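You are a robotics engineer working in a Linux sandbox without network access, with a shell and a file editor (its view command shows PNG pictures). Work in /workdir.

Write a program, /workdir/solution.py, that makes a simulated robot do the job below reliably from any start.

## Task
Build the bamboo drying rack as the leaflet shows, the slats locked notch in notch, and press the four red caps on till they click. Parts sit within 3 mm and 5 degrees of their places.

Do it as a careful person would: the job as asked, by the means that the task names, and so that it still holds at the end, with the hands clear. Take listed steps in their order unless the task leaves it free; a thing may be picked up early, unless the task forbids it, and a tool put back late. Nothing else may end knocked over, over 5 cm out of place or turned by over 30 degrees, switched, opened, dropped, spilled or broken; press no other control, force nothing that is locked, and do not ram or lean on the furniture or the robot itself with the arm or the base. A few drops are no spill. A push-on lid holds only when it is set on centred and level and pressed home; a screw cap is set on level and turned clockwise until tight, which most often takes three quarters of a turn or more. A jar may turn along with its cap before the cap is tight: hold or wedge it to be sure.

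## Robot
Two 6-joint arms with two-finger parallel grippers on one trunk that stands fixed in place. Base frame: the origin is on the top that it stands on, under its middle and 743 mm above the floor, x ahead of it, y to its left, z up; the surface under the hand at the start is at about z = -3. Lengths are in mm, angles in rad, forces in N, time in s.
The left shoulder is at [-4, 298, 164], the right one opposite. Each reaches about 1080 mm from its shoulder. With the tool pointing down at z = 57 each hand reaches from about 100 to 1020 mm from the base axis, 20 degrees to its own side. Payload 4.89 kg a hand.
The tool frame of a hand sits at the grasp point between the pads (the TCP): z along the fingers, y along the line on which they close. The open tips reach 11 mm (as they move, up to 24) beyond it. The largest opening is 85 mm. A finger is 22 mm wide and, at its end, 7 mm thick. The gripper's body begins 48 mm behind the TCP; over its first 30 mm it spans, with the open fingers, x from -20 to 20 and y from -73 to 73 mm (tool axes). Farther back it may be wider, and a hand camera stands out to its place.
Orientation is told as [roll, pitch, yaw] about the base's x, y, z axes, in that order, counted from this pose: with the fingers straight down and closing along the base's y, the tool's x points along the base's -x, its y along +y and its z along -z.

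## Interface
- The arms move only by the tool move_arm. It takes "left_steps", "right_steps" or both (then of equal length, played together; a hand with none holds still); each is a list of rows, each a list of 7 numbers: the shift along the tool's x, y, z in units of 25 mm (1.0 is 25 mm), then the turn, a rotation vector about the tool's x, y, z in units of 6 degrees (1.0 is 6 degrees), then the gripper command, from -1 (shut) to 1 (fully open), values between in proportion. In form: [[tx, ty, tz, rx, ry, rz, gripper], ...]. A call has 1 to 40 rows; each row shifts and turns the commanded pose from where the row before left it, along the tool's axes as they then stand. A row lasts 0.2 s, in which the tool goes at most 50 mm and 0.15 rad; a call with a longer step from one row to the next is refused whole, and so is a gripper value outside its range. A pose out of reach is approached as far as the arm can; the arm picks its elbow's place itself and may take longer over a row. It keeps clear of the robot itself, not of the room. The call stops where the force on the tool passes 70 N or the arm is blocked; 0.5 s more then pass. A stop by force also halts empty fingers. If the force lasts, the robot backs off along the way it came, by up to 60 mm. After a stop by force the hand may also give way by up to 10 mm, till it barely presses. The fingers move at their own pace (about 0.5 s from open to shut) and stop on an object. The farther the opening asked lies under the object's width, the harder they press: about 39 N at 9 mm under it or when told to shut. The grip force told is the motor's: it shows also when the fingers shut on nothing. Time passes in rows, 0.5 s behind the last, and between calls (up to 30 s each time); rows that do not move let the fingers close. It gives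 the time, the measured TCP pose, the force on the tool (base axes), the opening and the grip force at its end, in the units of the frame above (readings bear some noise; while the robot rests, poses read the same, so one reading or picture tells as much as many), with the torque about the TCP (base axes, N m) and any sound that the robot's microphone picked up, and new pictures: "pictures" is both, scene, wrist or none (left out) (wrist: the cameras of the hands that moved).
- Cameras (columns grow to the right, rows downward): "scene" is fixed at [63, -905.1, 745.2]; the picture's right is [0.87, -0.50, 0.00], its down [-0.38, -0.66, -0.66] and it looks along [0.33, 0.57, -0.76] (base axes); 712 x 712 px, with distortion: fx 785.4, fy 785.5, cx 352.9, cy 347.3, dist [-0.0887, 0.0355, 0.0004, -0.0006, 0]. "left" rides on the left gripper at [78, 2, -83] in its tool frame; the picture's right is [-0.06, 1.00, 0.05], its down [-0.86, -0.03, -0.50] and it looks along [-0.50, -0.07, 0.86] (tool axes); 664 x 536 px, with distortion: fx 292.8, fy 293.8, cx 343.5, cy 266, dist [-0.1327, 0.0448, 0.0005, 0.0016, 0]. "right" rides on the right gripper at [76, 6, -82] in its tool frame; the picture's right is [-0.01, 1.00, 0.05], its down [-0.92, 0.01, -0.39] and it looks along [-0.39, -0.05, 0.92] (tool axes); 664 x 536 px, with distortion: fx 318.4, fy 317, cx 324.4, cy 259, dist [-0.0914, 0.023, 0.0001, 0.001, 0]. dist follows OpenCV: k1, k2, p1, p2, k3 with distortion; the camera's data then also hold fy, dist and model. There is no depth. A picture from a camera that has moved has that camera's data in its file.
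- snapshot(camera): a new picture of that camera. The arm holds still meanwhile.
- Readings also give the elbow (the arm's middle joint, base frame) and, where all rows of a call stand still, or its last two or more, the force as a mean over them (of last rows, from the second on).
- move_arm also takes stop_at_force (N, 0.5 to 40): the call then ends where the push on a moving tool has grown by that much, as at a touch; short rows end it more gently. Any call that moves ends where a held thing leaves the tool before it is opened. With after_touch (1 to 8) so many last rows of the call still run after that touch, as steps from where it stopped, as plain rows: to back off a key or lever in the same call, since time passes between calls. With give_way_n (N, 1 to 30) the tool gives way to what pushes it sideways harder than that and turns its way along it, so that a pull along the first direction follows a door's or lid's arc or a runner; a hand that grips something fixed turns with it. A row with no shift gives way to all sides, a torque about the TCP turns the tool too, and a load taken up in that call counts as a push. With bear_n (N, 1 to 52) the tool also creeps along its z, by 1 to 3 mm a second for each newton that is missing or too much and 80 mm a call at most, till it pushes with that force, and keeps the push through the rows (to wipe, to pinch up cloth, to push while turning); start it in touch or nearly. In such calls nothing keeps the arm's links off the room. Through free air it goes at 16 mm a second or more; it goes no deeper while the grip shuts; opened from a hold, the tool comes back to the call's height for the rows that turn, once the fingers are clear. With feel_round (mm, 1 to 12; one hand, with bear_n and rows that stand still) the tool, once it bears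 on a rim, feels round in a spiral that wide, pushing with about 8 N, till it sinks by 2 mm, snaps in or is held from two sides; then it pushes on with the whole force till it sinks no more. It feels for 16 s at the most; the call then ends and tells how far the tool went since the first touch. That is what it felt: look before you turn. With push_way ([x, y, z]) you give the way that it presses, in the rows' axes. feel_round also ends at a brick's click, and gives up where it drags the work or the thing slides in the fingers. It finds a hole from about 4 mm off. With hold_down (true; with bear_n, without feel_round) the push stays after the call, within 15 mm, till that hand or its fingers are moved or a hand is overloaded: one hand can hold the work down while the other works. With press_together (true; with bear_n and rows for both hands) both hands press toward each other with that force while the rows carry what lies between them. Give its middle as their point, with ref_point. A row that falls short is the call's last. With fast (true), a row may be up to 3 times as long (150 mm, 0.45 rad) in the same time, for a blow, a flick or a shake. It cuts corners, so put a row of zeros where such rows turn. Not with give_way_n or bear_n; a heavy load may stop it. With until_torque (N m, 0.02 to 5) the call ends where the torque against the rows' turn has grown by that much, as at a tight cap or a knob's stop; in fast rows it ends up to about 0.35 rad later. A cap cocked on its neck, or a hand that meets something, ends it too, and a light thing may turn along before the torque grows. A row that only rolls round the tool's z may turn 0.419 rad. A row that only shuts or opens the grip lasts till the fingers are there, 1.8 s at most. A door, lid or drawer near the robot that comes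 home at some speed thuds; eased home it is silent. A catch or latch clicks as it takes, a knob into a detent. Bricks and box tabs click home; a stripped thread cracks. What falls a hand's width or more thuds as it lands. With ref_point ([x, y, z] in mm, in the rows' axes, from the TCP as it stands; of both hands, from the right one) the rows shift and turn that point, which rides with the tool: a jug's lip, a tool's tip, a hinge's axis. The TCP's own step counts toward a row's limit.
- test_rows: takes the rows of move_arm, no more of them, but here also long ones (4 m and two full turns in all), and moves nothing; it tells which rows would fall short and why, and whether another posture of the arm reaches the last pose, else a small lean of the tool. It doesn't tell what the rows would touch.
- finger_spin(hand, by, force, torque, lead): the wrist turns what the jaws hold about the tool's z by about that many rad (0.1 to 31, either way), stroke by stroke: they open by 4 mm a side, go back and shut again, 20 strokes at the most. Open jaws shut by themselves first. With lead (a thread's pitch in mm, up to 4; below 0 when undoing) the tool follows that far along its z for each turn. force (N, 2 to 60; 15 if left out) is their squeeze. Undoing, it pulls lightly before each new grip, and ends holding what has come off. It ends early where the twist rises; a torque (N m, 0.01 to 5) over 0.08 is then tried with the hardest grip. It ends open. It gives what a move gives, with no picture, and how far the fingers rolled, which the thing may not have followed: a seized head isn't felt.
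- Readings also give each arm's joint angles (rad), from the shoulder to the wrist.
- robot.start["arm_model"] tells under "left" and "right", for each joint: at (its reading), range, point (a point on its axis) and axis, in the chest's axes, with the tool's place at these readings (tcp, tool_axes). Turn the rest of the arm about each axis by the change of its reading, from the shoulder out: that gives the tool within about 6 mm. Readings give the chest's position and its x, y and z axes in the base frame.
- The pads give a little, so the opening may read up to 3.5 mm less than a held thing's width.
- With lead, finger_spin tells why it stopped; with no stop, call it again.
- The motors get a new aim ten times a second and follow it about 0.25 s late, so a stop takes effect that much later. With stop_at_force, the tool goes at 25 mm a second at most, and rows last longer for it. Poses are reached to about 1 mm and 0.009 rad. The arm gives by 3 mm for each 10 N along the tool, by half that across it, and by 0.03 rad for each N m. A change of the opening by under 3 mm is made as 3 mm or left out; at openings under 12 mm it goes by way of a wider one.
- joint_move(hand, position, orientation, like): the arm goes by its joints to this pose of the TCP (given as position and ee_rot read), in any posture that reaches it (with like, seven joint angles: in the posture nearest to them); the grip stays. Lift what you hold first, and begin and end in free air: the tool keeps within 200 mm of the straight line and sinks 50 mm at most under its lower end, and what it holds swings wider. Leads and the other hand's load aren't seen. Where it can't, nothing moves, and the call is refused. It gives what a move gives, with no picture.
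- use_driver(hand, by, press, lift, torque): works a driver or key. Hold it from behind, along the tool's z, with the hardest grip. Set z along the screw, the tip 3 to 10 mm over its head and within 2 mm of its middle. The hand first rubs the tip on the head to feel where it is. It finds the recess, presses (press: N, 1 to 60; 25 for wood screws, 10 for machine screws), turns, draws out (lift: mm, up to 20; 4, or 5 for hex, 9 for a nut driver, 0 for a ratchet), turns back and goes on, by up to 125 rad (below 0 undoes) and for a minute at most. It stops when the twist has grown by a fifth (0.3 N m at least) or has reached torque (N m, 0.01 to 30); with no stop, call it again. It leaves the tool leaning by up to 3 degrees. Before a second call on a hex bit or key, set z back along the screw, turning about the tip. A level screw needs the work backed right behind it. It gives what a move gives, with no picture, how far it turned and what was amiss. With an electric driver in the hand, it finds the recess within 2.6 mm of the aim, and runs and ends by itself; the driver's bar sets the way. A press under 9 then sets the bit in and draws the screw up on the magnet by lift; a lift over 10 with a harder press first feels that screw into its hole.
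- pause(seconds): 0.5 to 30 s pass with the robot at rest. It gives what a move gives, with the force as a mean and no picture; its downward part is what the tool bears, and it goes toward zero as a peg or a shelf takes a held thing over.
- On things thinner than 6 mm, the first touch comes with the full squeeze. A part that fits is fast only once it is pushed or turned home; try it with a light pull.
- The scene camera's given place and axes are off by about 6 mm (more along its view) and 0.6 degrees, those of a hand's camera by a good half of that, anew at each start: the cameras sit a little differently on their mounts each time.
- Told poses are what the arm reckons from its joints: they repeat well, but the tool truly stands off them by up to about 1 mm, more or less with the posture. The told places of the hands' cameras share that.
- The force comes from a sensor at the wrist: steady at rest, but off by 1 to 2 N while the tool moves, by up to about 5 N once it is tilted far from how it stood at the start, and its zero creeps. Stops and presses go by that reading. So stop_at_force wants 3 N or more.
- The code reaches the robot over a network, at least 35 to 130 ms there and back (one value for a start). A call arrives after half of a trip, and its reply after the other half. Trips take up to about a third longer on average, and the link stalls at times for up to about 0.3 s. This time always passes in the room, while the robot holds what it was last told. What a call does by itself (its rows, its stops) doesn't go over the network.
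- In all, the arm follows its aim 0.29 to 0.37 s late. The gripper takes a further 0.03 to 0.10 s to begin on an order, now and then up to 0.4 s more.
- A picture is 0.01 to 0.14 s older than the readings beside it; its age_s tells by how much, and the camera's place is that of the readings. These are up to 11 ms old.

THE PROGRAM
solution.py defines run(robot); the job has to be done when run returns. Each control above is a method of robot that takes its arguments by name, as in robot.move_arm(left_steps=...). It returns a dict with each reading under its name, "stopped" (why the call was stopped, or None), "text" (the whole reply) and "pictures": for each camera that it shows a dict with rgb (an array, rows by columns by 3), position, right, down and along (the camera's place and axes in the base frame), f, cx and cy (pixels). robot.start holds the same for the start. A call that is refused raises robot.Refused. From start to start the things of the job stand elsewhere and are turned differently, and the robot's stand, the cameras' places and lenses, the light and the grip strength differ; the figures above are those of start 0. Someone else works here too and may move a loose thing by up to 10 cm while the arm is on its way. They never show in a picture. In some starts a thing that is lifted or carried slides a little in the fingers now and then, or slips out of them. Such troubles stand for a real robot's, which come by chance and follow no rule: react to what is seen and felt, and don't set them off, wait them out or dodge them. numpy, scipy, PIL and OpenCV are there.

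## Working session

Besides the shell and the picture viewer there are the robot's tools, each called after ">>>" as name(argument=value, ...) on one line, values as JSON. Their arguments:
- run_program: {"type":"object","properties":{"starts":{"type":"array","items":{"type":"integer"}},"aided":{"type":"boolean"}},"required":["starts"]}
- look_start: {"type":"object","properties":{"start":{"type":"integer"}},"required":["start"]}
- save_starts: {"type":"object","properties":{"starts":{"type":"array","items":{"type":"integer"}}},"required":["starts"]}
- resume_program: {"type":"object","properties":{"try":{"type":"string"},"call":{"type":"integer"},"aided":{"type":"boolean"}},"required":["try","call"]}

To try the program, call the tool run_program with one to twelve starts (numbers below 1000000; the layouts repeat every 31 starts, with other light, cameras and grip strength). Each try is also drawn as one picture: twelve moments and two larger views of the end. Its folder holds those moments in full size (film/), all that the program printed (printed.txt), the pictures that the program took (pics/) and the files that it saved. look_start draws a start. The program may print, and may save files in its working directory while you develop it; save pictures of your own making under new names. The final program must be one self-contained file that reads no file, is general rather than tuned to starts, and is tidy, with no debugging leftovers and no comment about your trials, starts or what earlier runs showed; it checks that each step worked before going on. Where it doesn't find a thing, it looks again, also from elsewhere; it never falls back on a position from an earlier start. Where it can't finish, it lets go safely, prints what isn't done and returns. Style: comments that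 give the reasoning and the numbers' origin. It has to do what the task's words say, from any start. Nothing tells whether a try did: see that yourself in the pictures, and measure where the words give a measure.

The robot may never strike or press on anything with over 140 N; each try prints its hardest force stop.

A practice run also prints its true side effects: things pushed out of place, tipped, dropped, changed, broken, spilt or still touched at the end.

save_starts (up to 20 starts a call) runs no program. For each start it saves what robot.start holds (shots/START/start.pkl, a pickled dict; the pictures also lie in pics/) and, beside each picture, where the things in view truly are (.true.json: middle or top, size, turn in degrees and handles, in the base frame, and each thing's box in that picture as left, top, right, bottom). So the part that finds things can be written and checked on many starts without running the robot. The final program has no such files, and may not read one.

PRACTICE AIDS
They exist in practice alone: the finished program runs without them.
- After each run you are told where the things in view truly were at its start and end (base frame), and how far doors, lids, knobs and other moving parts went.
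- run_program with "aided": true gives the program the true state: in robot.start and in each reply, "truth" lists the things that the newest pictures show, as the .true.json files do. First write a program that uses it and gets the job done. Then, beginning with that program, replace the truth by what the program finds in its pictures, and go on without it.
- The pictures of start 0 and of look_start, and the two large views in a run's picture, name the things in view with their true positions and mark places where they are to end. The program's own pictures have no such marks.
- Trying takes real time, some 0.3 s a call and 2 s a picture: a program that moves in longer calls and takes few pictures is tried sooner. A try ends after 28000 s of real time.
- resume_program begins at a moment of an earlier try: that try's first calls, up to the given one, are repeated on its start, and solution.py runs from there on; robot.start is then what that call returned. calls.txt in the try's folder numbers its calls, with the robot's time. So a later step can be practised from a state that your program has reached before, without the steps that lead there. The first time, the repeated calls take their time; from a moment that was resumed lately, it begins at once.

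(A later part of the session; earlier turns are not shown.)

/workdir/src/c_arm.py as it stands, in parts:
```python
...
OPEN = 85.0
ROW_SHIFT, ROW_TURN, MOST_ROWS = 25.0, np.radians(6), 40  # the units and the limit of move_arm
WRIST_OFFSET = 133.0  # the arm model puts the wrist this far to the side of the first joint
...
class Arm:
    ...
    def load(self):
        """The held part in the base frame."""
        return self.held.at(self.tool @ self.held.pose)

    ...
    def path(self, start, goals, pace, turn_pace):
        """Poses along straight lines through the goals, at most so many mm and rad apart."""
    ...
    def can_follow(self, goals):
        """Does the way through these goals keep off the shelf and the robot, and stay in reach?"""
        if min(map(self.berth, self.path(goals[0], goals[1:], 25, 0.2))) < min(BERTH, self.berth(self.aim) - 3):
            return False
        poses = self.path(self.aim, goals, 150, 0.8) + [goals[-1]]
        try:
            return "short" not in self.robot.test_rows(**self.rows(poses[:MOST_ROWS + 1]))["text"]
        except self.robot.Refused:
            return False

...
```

>>> run_program(starts=[2000,2001,2002,2003,2004,2005,2006,2017])

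```text
start 2000: the program ran to its end; ended at 980 s after 376 calls; force stops 1, the hardest at 105 N; side effects: none; picture: runs/032_start2000/film.png
truly, at the start (base frame, mm): rack frame middle [355.0, -50.0, 26.0], turned -81.0 degrees; long slat middle [386.0, -226.0, 5.0], turned 7.0 degrees; short slat middle [401.0, -392.0, 5.0], turned 9.0 degrees; long slat middle [369.0, -267.0, 5.0], turned 8.0 degrees; short slat middle [325.0, -442.0, 5.0], turned 6.0 degrees; long slat middle [398.0, -308.0, 5.0], turned 5.0 degrees; short slat middle [370.0, -496.0, 5.0], turned 7.0 degrees; long slat middle [416.0, -353.0, 5.0], turned 6.0 degrees; short slat middle [424.0, -526.0, 5.0], turned -177.0 degrees; top rail middle [356.0, 199.0, 3.0], turned 3.0 degrees; top rail middle [343.0, 142.0, 3.0], turned 7.0 degrees; peg cap middle [500.0, 9.0, 5.0], turned 91.0 degrees; peg cap middle [520.0, -169.0, 5.0], turned -149.0 degrees; peg cap middle [496.0, 71.0, 5.0], turned -72.0 degrees; peg cap middle [510.0, -111.0, 5.0], turned 95.0 degrees; leaflet middle [637.0, -74.0, 129.0], turned -84.0 degrees
truly, at the end (base frame, mm): rack frame middle [356.0, -50.0, 26.0], turned -81.0 degrees; long slat middle [420.0, -40.0, 18.0], turned 99.0 degrees; short slat middle [369.0, -129.0, 24.0], turned 9.0 degrees; long slat middle [377.0, -47.0, 18.0], turned 99.0 degrees; short slat middle [360.0, -76.0, 24.0], turned 9.0 degrees; long slat middle [335.0, -53.0, 18.0], turned 99.0 degrees; short slat middle [352.0, -23.0, 24.0], turned -171.0 degrees; long slat middle [292.0, -60.0, 18.0], turned 99.0 degrees; short slat middle [343.0, 30.0, 24.0], turned -171.0 degrees; top rail middle [250.0, -66.0, 39.0], turned -81.0 degrees; top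 rail middle [462.0, -33.0, 39.0], turned -81.0 degrees; peg cap middle [229.0, 64.0, 55.0], turned -111.0 degrees; peg cap middle [483.0, -163.0, 55.0], turned 171.0 degrees; peg cap middle [442.0, 97.0, 55.0], turned -17.0 degrees; peg cap middle [270.0, -197.0, 55.0], turned -39.0 degrees; pink food colour bottle middle [532.0, -727.0, 402.0], turned -84.0 degrees
long slat: the fingers met something beside the part
The rack is built and its four caps are pressed on.

start 2001: the program ran to its end; ended at 980 s after 372 calls; force stops 0; side effects: none; picture: runs/032_start2001/film.png
truly, at the start (base frame, mm): rack frame middle [227.0, 35.0, 19.0], turned -86.0 degrees; long slat middle [450.0, -456.0, 0.0], turned 14.0 degrees; short slat middle [264.0, -340.0, 0.0], turned 10.0 degrees; long slat middle [318.0, -203.0, 0.0], turned 5.0 degrees; short slat middle [388.0, -368.0, 0.0], turned 16.0 degrees; long slat middle [288.0, 305.0, 0.0], turned 9.0 degrees; short slat middle [472.0, -400.0, 0.0], turned 9.0 degrees; long slat middle [425.0, -278.0, 0.0], turned 10.0 degrees; short slat middle [318.0, -130.0, 0.0], turned 22.0 degrees; top rail middle [358.0, -234.0, -2.0], turned -177.0 degrees; top rail middle [288.0, 234.0, -2.0], turned -8.0 degrees; peg cap middle [385.0, 158.0, 0.0], turned 110.0 degrees; peg cap middle [418.0, 135.0, 0.0], turned 83.0 degrees; peg cap middle [424.0, -26.0, 0.0], turned 91.0 degrees; peg cap middle [441.0, 14.0, 0.0], turned 76.0 degrees; leaflet middle [581.0, 12.0, 125.0], turned -82.0 degrees
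truly, at the end (base frame, mm): rack frame middle [227.0, 36.0, 19.0], turned -86.0 degrees; long slat middle [170.0, 33.0, 12.0], turned 94.0 degrees; short slat middle [225.0, 60.0, 17.0], turned -176.0 degrees; long slat middle [284.0, 40.0, 12.0], turned 94.0 degrees; short slat middle [229.0, 12.0, 17.0], turned 4.0 degrees; long slat middle [246.0, 38.0, 12.0], turned -86.0 degrees; short slat middle [222.0, 107.0, 17.0], turned -176.0 degrees; long slat middle [208.0, 34.0, 12.0], turned 94.0 degrees; short slat middle [231.0, -35.0, 17.0], turned 4.0 degrees; top rail middle [132.0, 29.0, 31.0], turned -86.0 degrees; top rail middle [322.0, 43.0, 31.0], turned -86.0 degrees; peg cap middle [314.0, 158.0, 45.0], turned 160.0 degrees; peg cap middle [124.0, 146.0, 45.0], turned -134.0 degrees; peg cap middle [330.0, -73.0, 45.0], turned 50.0 degrees; peg cap middle [140.0, -86.0, 45.0], turned -30.0 degrees; pink food colour bottle middle [506.0, -642.0, 399.0], turned -83.0 degrees
The rack is built and its four caps are pressed on.

start 2002: the program ran to its end; ended at 790 s after 324 calls; force stops 0; side effects: none; picture: runs/032_start2002/film.png
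truly, at the start (base frame, mm): rack frame middle [334.0, 44.0, 24.0], turned -89.0 degrees; long slat middle [401.0, -343.0, 2.0], turned 2.0 degrees; short slat middle [348.0, -304.0, 2.0], turned 4.0 degrees; long slat middle [254.0, -184.0, 2.0], turned 1.0 degrees; short slat middle [332.0, -140.0, 2.0], turned 0.0 degrees; long slat middle [379.0, -225.0, 2.0], turned -1.0 degrees; short slat middle [392.0, -392.0, 2.0], turned 0.0 degrees; long slat middle [253.0, -269.0, 2.0], turned 1.0 degrees; short slat middle [309.0, -466.0, 2.0], turned 5.0 degrees; top rail middle [394.0, 295.0, 0.0], turned 7.0 degrees; top rail middle [354.0, 236.0, 0.0], turned 0.0 degrees; peg cap middle [488.0, -22.0, 2.0], turned 6.0 degrees; peg cap middle [496.0, 144.0, 2.0], turned 74.0 degrees; peg cap middle [494.0, 185.0, 2.0], turned 66.0 degrees; peg cap middle [487.0, 19.0, 2.0], turned 68.0 degrees; satay middle [453.0, 364.0, 8.0], turned -74.0 degrees
truly, at the end (base frame, mm): rack frame middle [335.0, 44.0, 24.0], turned -89.0 degrees; long slat middle [272.0, 43.0, 15.0], turned 91.0 degrees; short slat middle [335.0, 18.0, 21.0], turned 1.0 degrees; long slat middle [398.0, 45.0, 15.0], turned 91.0 degrees; short slat middle [336.0, -35.0, 21.0], turned 1.0 degrees; long slat middle [356.0, 44.0, 15.0], turned 91.0 degrees; short slat middle [335.0, 71.0, 21.0], turned 1.0 degrees; long slat middle [313.0, 43.0, 15.0], turned 91.0 degrees; short slat middle [333.0, 123.0, 21.0], turned 1.0 degrees; top rail middle [229.0, 43.0, 36.0], turned -89.0 degrees; top rail middle [440.0, 45.0, 36.0], turned -89.0 degrees; peg cap middle [442.0, -82.0, 51.0], turned -25.0 degrees; peg cap middle [227.0, 171.0, 51.0], turned -167.0 degrees; peg cap middle [438.0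, 174.0, 51.0], turned 114.0 degrees; peg cap middle [231.0, -86.0, 51.0], turned -65.0 degrees; lid middle [466.0, -651.0, 445.0], turned -90.0 degrees
The rack is built and its four caps are pressed on.

start 2003: the program ran to its end; ended at 846 s after 339 calls; force stops 0; side effects: none; picture: runs/032_start2003/film.png
truly, at the start (base frame, mm): rack frame middle [297.0, 16.0, 22.0], turned -84.0 degrees; long slat middle [296.0, -187.0, 2.0], turned 10.0 degrees; short slat middle [343.0, -346.0, 2.0], turned 5.0 degrees; long slat middle [369.0, -222.0, 2.0], turned 7.0 degrees; short slat middle [383.0, -375.0, 2.0], turned 4.0 degrees; long slat middle [355.0, -270.0, 2.0], turned 12.0 degrees; short slat middle [493.0, -397.0, 2.0], turned 10.0 degrees; long slat middle [372.0, -304.0, 2.0], turned 9.0 degrees; short slat middle [417.0, -492.0, 2.0], turned 13.0 degrees; top rail middle [238.0, 258.0, 0.0], turned -2.0 degrees; top rail middle [299.0, 193.0, 0.0], turned 6.0 degrees; peg cap middle [434.0, -14.0, 2.0], turned 141.0 degrees; peg cap middle [466.0, -141.0, 2.0], turned 161.0 degrees; peg cap middle [425.0, 131.0, 2.0], turned -163.0 degrees; peg cap middle [461.0, 57.0, 2.0], turned 101.0 degrees; leaflet middle [599.0, -9.0, 127.0], turned -81.0 degrees
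truly, at the end (base frame, mm): rack frame middle [297.0, 16.0, 22.0], turned -84.0 degrees; long slat middle [356.0, 22.0, 14.0], turned 96.0 degrees; short slat middle [305.0, -58.0, 20.0], turned 6.0 degrees; long slat middle [317.0, 17.0, 14.0], turned 96.0 degrees; short slat middle [300.0, -9.0, 20.0], turned 6.0 degrees; long slat middle [278.0, 14.0, 14.0], turned 96.0 degrees; short slat middle [295.0, 40.0, 20.0], turned 6.0 degrees; long slat middle [239.0, 10.0, 14.0], turned 96.0 degrees; short slat middle [290.0, 89.0, 20.0], turned 6.0 degrees; top rail middle [199.0, 6.0, 34.0], turned -84.0 degrees; top rail middle [396.0, 25.0, 34.0], turned -84.0 degrees; peg cap middle [211.0, -114.0, 48.0], turned 28.0 degrees; peg cap middle [408.0, -94.0, 48.0], turned 121.0 degrees; peg cap middle [383.0, 146.0, 48.0], turned -109.0 degrees; peg cap middle [187.0, 126.0, 48.0], turned -96.0 degrees
The rack is built and its four caps are pressed on.

start 2004: the program ran to its end; ended at 857 s after 327 calls; force stops 0; side effects: none; picture: runs/032_start2004/film.png
truly, at the start (base frame, mm): rack frame middle [336.0, 126.0, 18.0], turned -75.0 degrees; long slat middle [350.0, -50.0, -1.0], turned 13.0 degrees; short slat middle [356.0, -249.0, -1.0], turned 9.0 degrees; long slat middle [280.0, -121.0, -1.0], turned 5.0 degrees; short slat middle [281.0, -302.0, -1.0], turned 15.0 degrees; long slat middle [305.0, -178.0, -1.0], turned 9.0 degrees; short slat middle [479.0, -295.0, -1.0], turned 20.0 degrees; long slat middle [444.0, -205.0, -1.0], turned 6.0 degrees; short slat middle [331.0, -377.0, -1.0], turned 16.0 degrees; top rail middle [389.0, 362.0, -3.0], turned 14.0 degrees; top rail middle [371.0, 321.0, -3.0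], turned 13.0 degrees; peg cap middle [457.0, 203.0, -1.0], turned 34.0 degrees; peg cap middle [483.0, 177.0, -1.0], turned 108.0 degrees; peg cap middle [489.0, 129.0, -1.0], turned 119.0 degrees; peg cap middle [497.0, 28.0, -1.0], turned 72.0 degrees; leaflet middle [622.0, 70.0, 124.0], turned -81.0 degrees
truly, at the end (base frame, mm): rack frame middle [337.0, 127.0, 18.0], turned -75.0 degrees; long slat middle [392.0, 141.0, 10.0], turned 105.0 degrees; short slat middle [356.0, 58.0, 16.0], turned 15.0 degrees; long slat middle [356.0, 131.0, 10.0], turned 105.0 degrees; short slat middle [344.0, 103.0, 16.0], turned 15.0 degrees; long slat middle [319.0, 121.0, 10.0], turned 105.0 degrees; short slat middle [332.0, 149.0, 16.0], turned 15.0 degrees; long slat middle [282.0, 112.0, 10.0], turned 105.0 degrees; short slat middle [319.0, 195.0, 16.0], turned 15.0 degrees; top rail middle [246.0, 102.0, 29.0], turned -75.0 degrees; top rail middle [430.0, 151.0, 29.0], turned -75.0 degrees; peg cap middle [399.0, 263.0, 43.0], turned 89.0 degrees; peg cap middle [215.0, 214.0, 43.0], turned -115.0 degrees; peg cap middle [275.0, -10.0, 43.0], turned 8.0 degrees; peg cap middle [459.0, 39.0, 43.0], turned 42.0 degrees
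The rack is built and its four caps are pressed on.

start 2005: the program ran to its end; ended at 860 s after 333 calls; force stops 0; side effects: none; picture: runs/032_start2005/film.png
truly, at the start (base frame, mm): rack frame middle [249.0, 23.0, 23.0], turned -159.0 degrees; long slat middle [303.0, -155.0, 4.0], turned 13.0 degrees; short slat middle [394.0, -183.0, 4.0], turned 12.0 degrees; long slat middle [329.0, -318.0, 4.0], turned 6.0 degrees; short slat middle [321.0, -267.0, 4.0], turned 9.0 degrees; long slat middle [363.0, -228.0, 4.0], turned 10.0 degrees; short slat middle [488.0, -377.0, 4.0], turned 20.0 degrees; long slat middle [380.0, -345.0, 4.0], turned 8.0 degrees; short slat middle [385.0, -445.0, 4.0], turned 13.0 degrees; top rail middle [330.0, 277.0, 2.0], turned 4.0 degrees; top rail middle [184.0, 232.0, 2.0], turned 3.0 degrees; peg cap middle [289.0, 194.0, 4.0], turned 17.0 degrees; peg cap middle [351.0, 198.0, 4.0], turned -40.0 degrees; peg cap middle [416.0, 77.0, 4.0], turned 95.0 degrees; peg cap middle [491.0, -81.0, 4.0], turned 110.0 degrees; leaflet middle [621.0, 22.0, 129.0], turned -81.0 degrees
truly, at the end (base frame, mm): rack frame middle [249.0, 23.0, 23.0], turned -159.0 degrees; long slat middle [269.0, -30.0, 15.0], turned 21.0 degrees; short slat middle [182.0, -3.0, 21.0], turned 111.0 degrees; long slat middle [241.0, 41.0, 15.0], turned -159.0 degrees; short slat middle [227.0, 14.0, 21.0], turned 111.0 degrees; long slat middle [255.0, 6.0, 15.0], turned 21.0 degrees; short slat middle [271.0, 32.0, 21.0], turned 111.0 degrees; long slat middle [227.0, 77.0, 15.0], turned 22.0 degrees; short slat middle [315.0, 50.0, 21.0], turned 111.0 degrees; top rail middle [283.0, -66.0, 34.0], turned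 -158.0 degrees; top rail middle [214.0, 112.0, 34.0], turned 21.0 degrees; peg cap middle [105.0, 70.0, 48.0], turned -164.0 degrees; peg cap middle [323.0, 155.0, 49.0], turned -10.0 degrees; peg cap middle [175.0, -109.0, 48.0], turned -9.0 degrees; peg cap middle [392.0, -23.0, 48.0], turned 102.0 degrees; pink food colour bottle middle [559.0, -620.0, 402.0], turned -81.0 degrees
The rack is built and its four caps are pressed on.

start 2006: the program ran to its end; ended at 844 s after 352 calls; force stops 0; side effects: none; picture: runs/032_start2006/film.png
truly, at the start (base frame, mm): rack frame middle [309.0, 57.0, 21.0], turned -92.0 degrees; long slat middle [394.0, -293.0, 2.0], turned -177.0 degrees; short slat middle [317.0, -136.0, 2.0], turned -171.0 degrees; long slat middle [270.0, -448.0, 2.0], turned -6.0 degrees; short slat middle [351.0, -362.0, 2.0], turned 2.0 degrees; long slat middle [345.0, -407.0, 2.0], turned 3.0 degrees; short slat middle [316.0, -223.0, 2.0], turned -2.0 degrees; long slat middle [389.0, -265.0, 2.0], turned 2.0 degrees; short slat middle [392.0, -176.0, 2.0], turned -170.0 degrees; top rail middle [277.0, 328.0, 0.0], turned 3.0 degrees; top rail middle [387.0, 261.0, 0.0], turned 170.0 degrees; peg cap middle [510.0, 63.0, 2.0], turned 134.0 degrees; peg cap middle [456.0, 173.0, 2.0], turned -98.0 degrees; peg cap middle [485.0, 85.0, 2.0], turned 18.0 degrees; peg cap middle [465.0, -32.0, 2.0], turned 105.0 degrees; leaflet middle [636.0, 6.0, 127.0], turned -88.0 degrees
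truly, at the end (base frame, mm): rack frame middle [311.0, 57.0, 21.0], turned -92.0 degrees; long slat middle [292.0, 57.0, 13.0], turned -92.0 degrees; short slat middle [309.0, -15.0, 19.0], turned 178.0 degrees; long slat middle [254.0, 58.0, 13.0], turned -92.0 degrees; short slat middle [314.0, 128.0, 19.0], turned -2.0 degrees; long slat middle [368.0, 54.0, 13.0], turned -92.0 degrees; short slat middle [312.0, 81.0, 19.0], turned -2.0 degrees; long slat middle [330.0, 56.0, 13.0], turned 88.0 degrees; short slat middle [310.0, 33.0, 19.0], turned 178.0 degrees; top rail middle [216.0, 60.0, 32.0], turned -92.0 degrees; top rail middle [406.0, 54.0, 32.0], turned 88.0 degrees; peg cap middle [220.0, 176.0, 46.0], turned -93.0 degrees; peg cap middle [410.0, 169.0, 46.0], turned -60.0 degrees; peg cap middle [212.0, -56.0, 46.0], turned -102.0 degrees; peg cap middle [402.0, -63.0, 46.0], turned 61.0 degrees; lid middle [507.0, -722.0, 445.0], turned -79.0 degrees
The rack is built and its four caps are pressed on.

start 2017: the program ran to its end; ended at 1002 s after 417 calls; force stops 0; side effects: none; picture: runs/032_start2017/film.png
truly, at the start (base frame, mm): rack frame middle [282.0, 53.0, 23.0], turned -2.0 degrees; long slat middle [323.0, -153.0, 2.0], turned -3.0 degrees; short slat middle [304.0, -326.0, 2.0], turned -2.0 degrees; long slat middle [321.0, -190.0, 2.0], turned 0.0 degrees; short slat middle [342.0, -388.0, 2.0], turned 178.0 degrees; long slat middle [308.0, -225.0, 2.0], turned 2.0 degrees; short slat middle [355.0, -427.0, 2.0], turned -1.0 degrees; long slat middle [488.0, -301.0, 2.0], turned -11.0 degrees; short slat middle [318.0, -481.0, 2.0], turned -176.0 degrees; top rail middle [340.0, 260.0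, -1.0], turned -4.0 degrees; top rail middle [279.0, 216.0, -1.0], turned 0.0 degrees; peg cap middle [463.0, 305.0, 2.0], turned 55.0 degrees; peg cap middle [428.0, -112.0, 2.0], turned -86.0 degrees; peg cap middle [469.0, 101.0, 2.0], turned 98.0 degrees; peg cap middle [341.0, -97.0, 2.0], turned -6.0 degrees; leaflet middle [594.0, 10.0, 126.0], turned -93.0 degrees
truly, at the end (base frame, mm): rack frame middle [282.0, 52.0, 23.0], turned -2.0 degrees; long slat middle [284.0, 115.0, 14.0], turned -2.0 degrees; short slat middle [255.0, 53.0, 21.0], turned 88.0 degrees; long slat middle [282.0, 73.0, 14.0], turned -2.0 degrees; short slat middle [361.0, 49.0, 21.0], turned -92.0 degrees; long slat middle [281.0, 31.0, 14.0], turned -2.0 degrees; short slat middle [309.0, 51.0, 21.0], turned 88.0 degrees; long slat middle [279.0, -12.0, 14.0], turned -2.0 degrees; short slat middle [202.0, 54.0, 21.0], turned -92.0 degrees; top rail middle [277.0, -54.0, 35.0], turned -2.0 degrees; top rail middle [286.0, 157.0, 35.0], turned -2.0 degrees; peg cap middle [149.0, -50.0, 51.0], turned -81.0 degrees; peg cap middle [407.0, -59.0, 51.0], turned -89.0 degrees; peg cap middle [415.0, 154.0, 51.0], turned 127.0 degrees; peg cap middle [156.0, 163.0, 51.0], turned -173.0 degrees
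short slat: the part isn't where it was
rail: the part has slipped out of the fingers
The rack is built and its four caps are pressed on.
```

```bash
cd /workdir && python3 - <<'E'
import glob,os,json
import numpy as np
fs=sorted(glob.glob('runs/032_start2000/pics/*t.json'))
print(' '.join(os.path.basename(f)[:5].replace('_','')+':%d'%json.load(open(f))['position'][2] for f in fs[17:50]))
E
```

```text
047l:260 056l:215 058l:216 061l:215 063l:215 066l:216 072r:211 073r:131 077r:184 089r:221 094r:210 095r:130 099r:184 109r:221 114r:211 115r:131 122l:428 123l:430 125l:429 129r:429 131r:429 133r:429 135r:429 137r:429 139r:429 142r:430 144r:430 147r:219 149r:219 151r:219 153r:219 156r:220 162r:211
```

```bash
cd /workdir && python3 - <<'E'
import cv2,numpy as np,glob
ns=[114,115,19,133]
im=[cv2.resize(cv2.imread(glob.glob(f'runs/032_start2000/pics/{n:03d}_*t.png')[0]),(498,402)) for n in ns]
for i,n in zip(im,ns): cv2.putText(i,str(n),(5,20),0,0.7,(0,255,255),2)
cv2.imwrite('v/m.png',np.vstack([np.hstack(im[i:i+2]) for i in(0,2)]))
E
sed -n 100,118p runs/032_start2000/calls.txt | tr '\n' ';' | sed 's/move_arm/m/g; s/test_rows/t/g'
```

```text
100 270.6 s m;101 275.9 s m;102 276.0 s t;103 280.1 s m;104 280.2 s t;105 282.5 s m;106 282.7 s t;107 284.9 s m;108 285.1 s t;109 287.5 s m;110 287.7 s t;111 289.6 s m;112 289.8 s t;113 291.6 s m;114 291.8 s t;115 294.0 s m;116 294.2 s t;117 296.2 s m;118 326.4 s t;
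```

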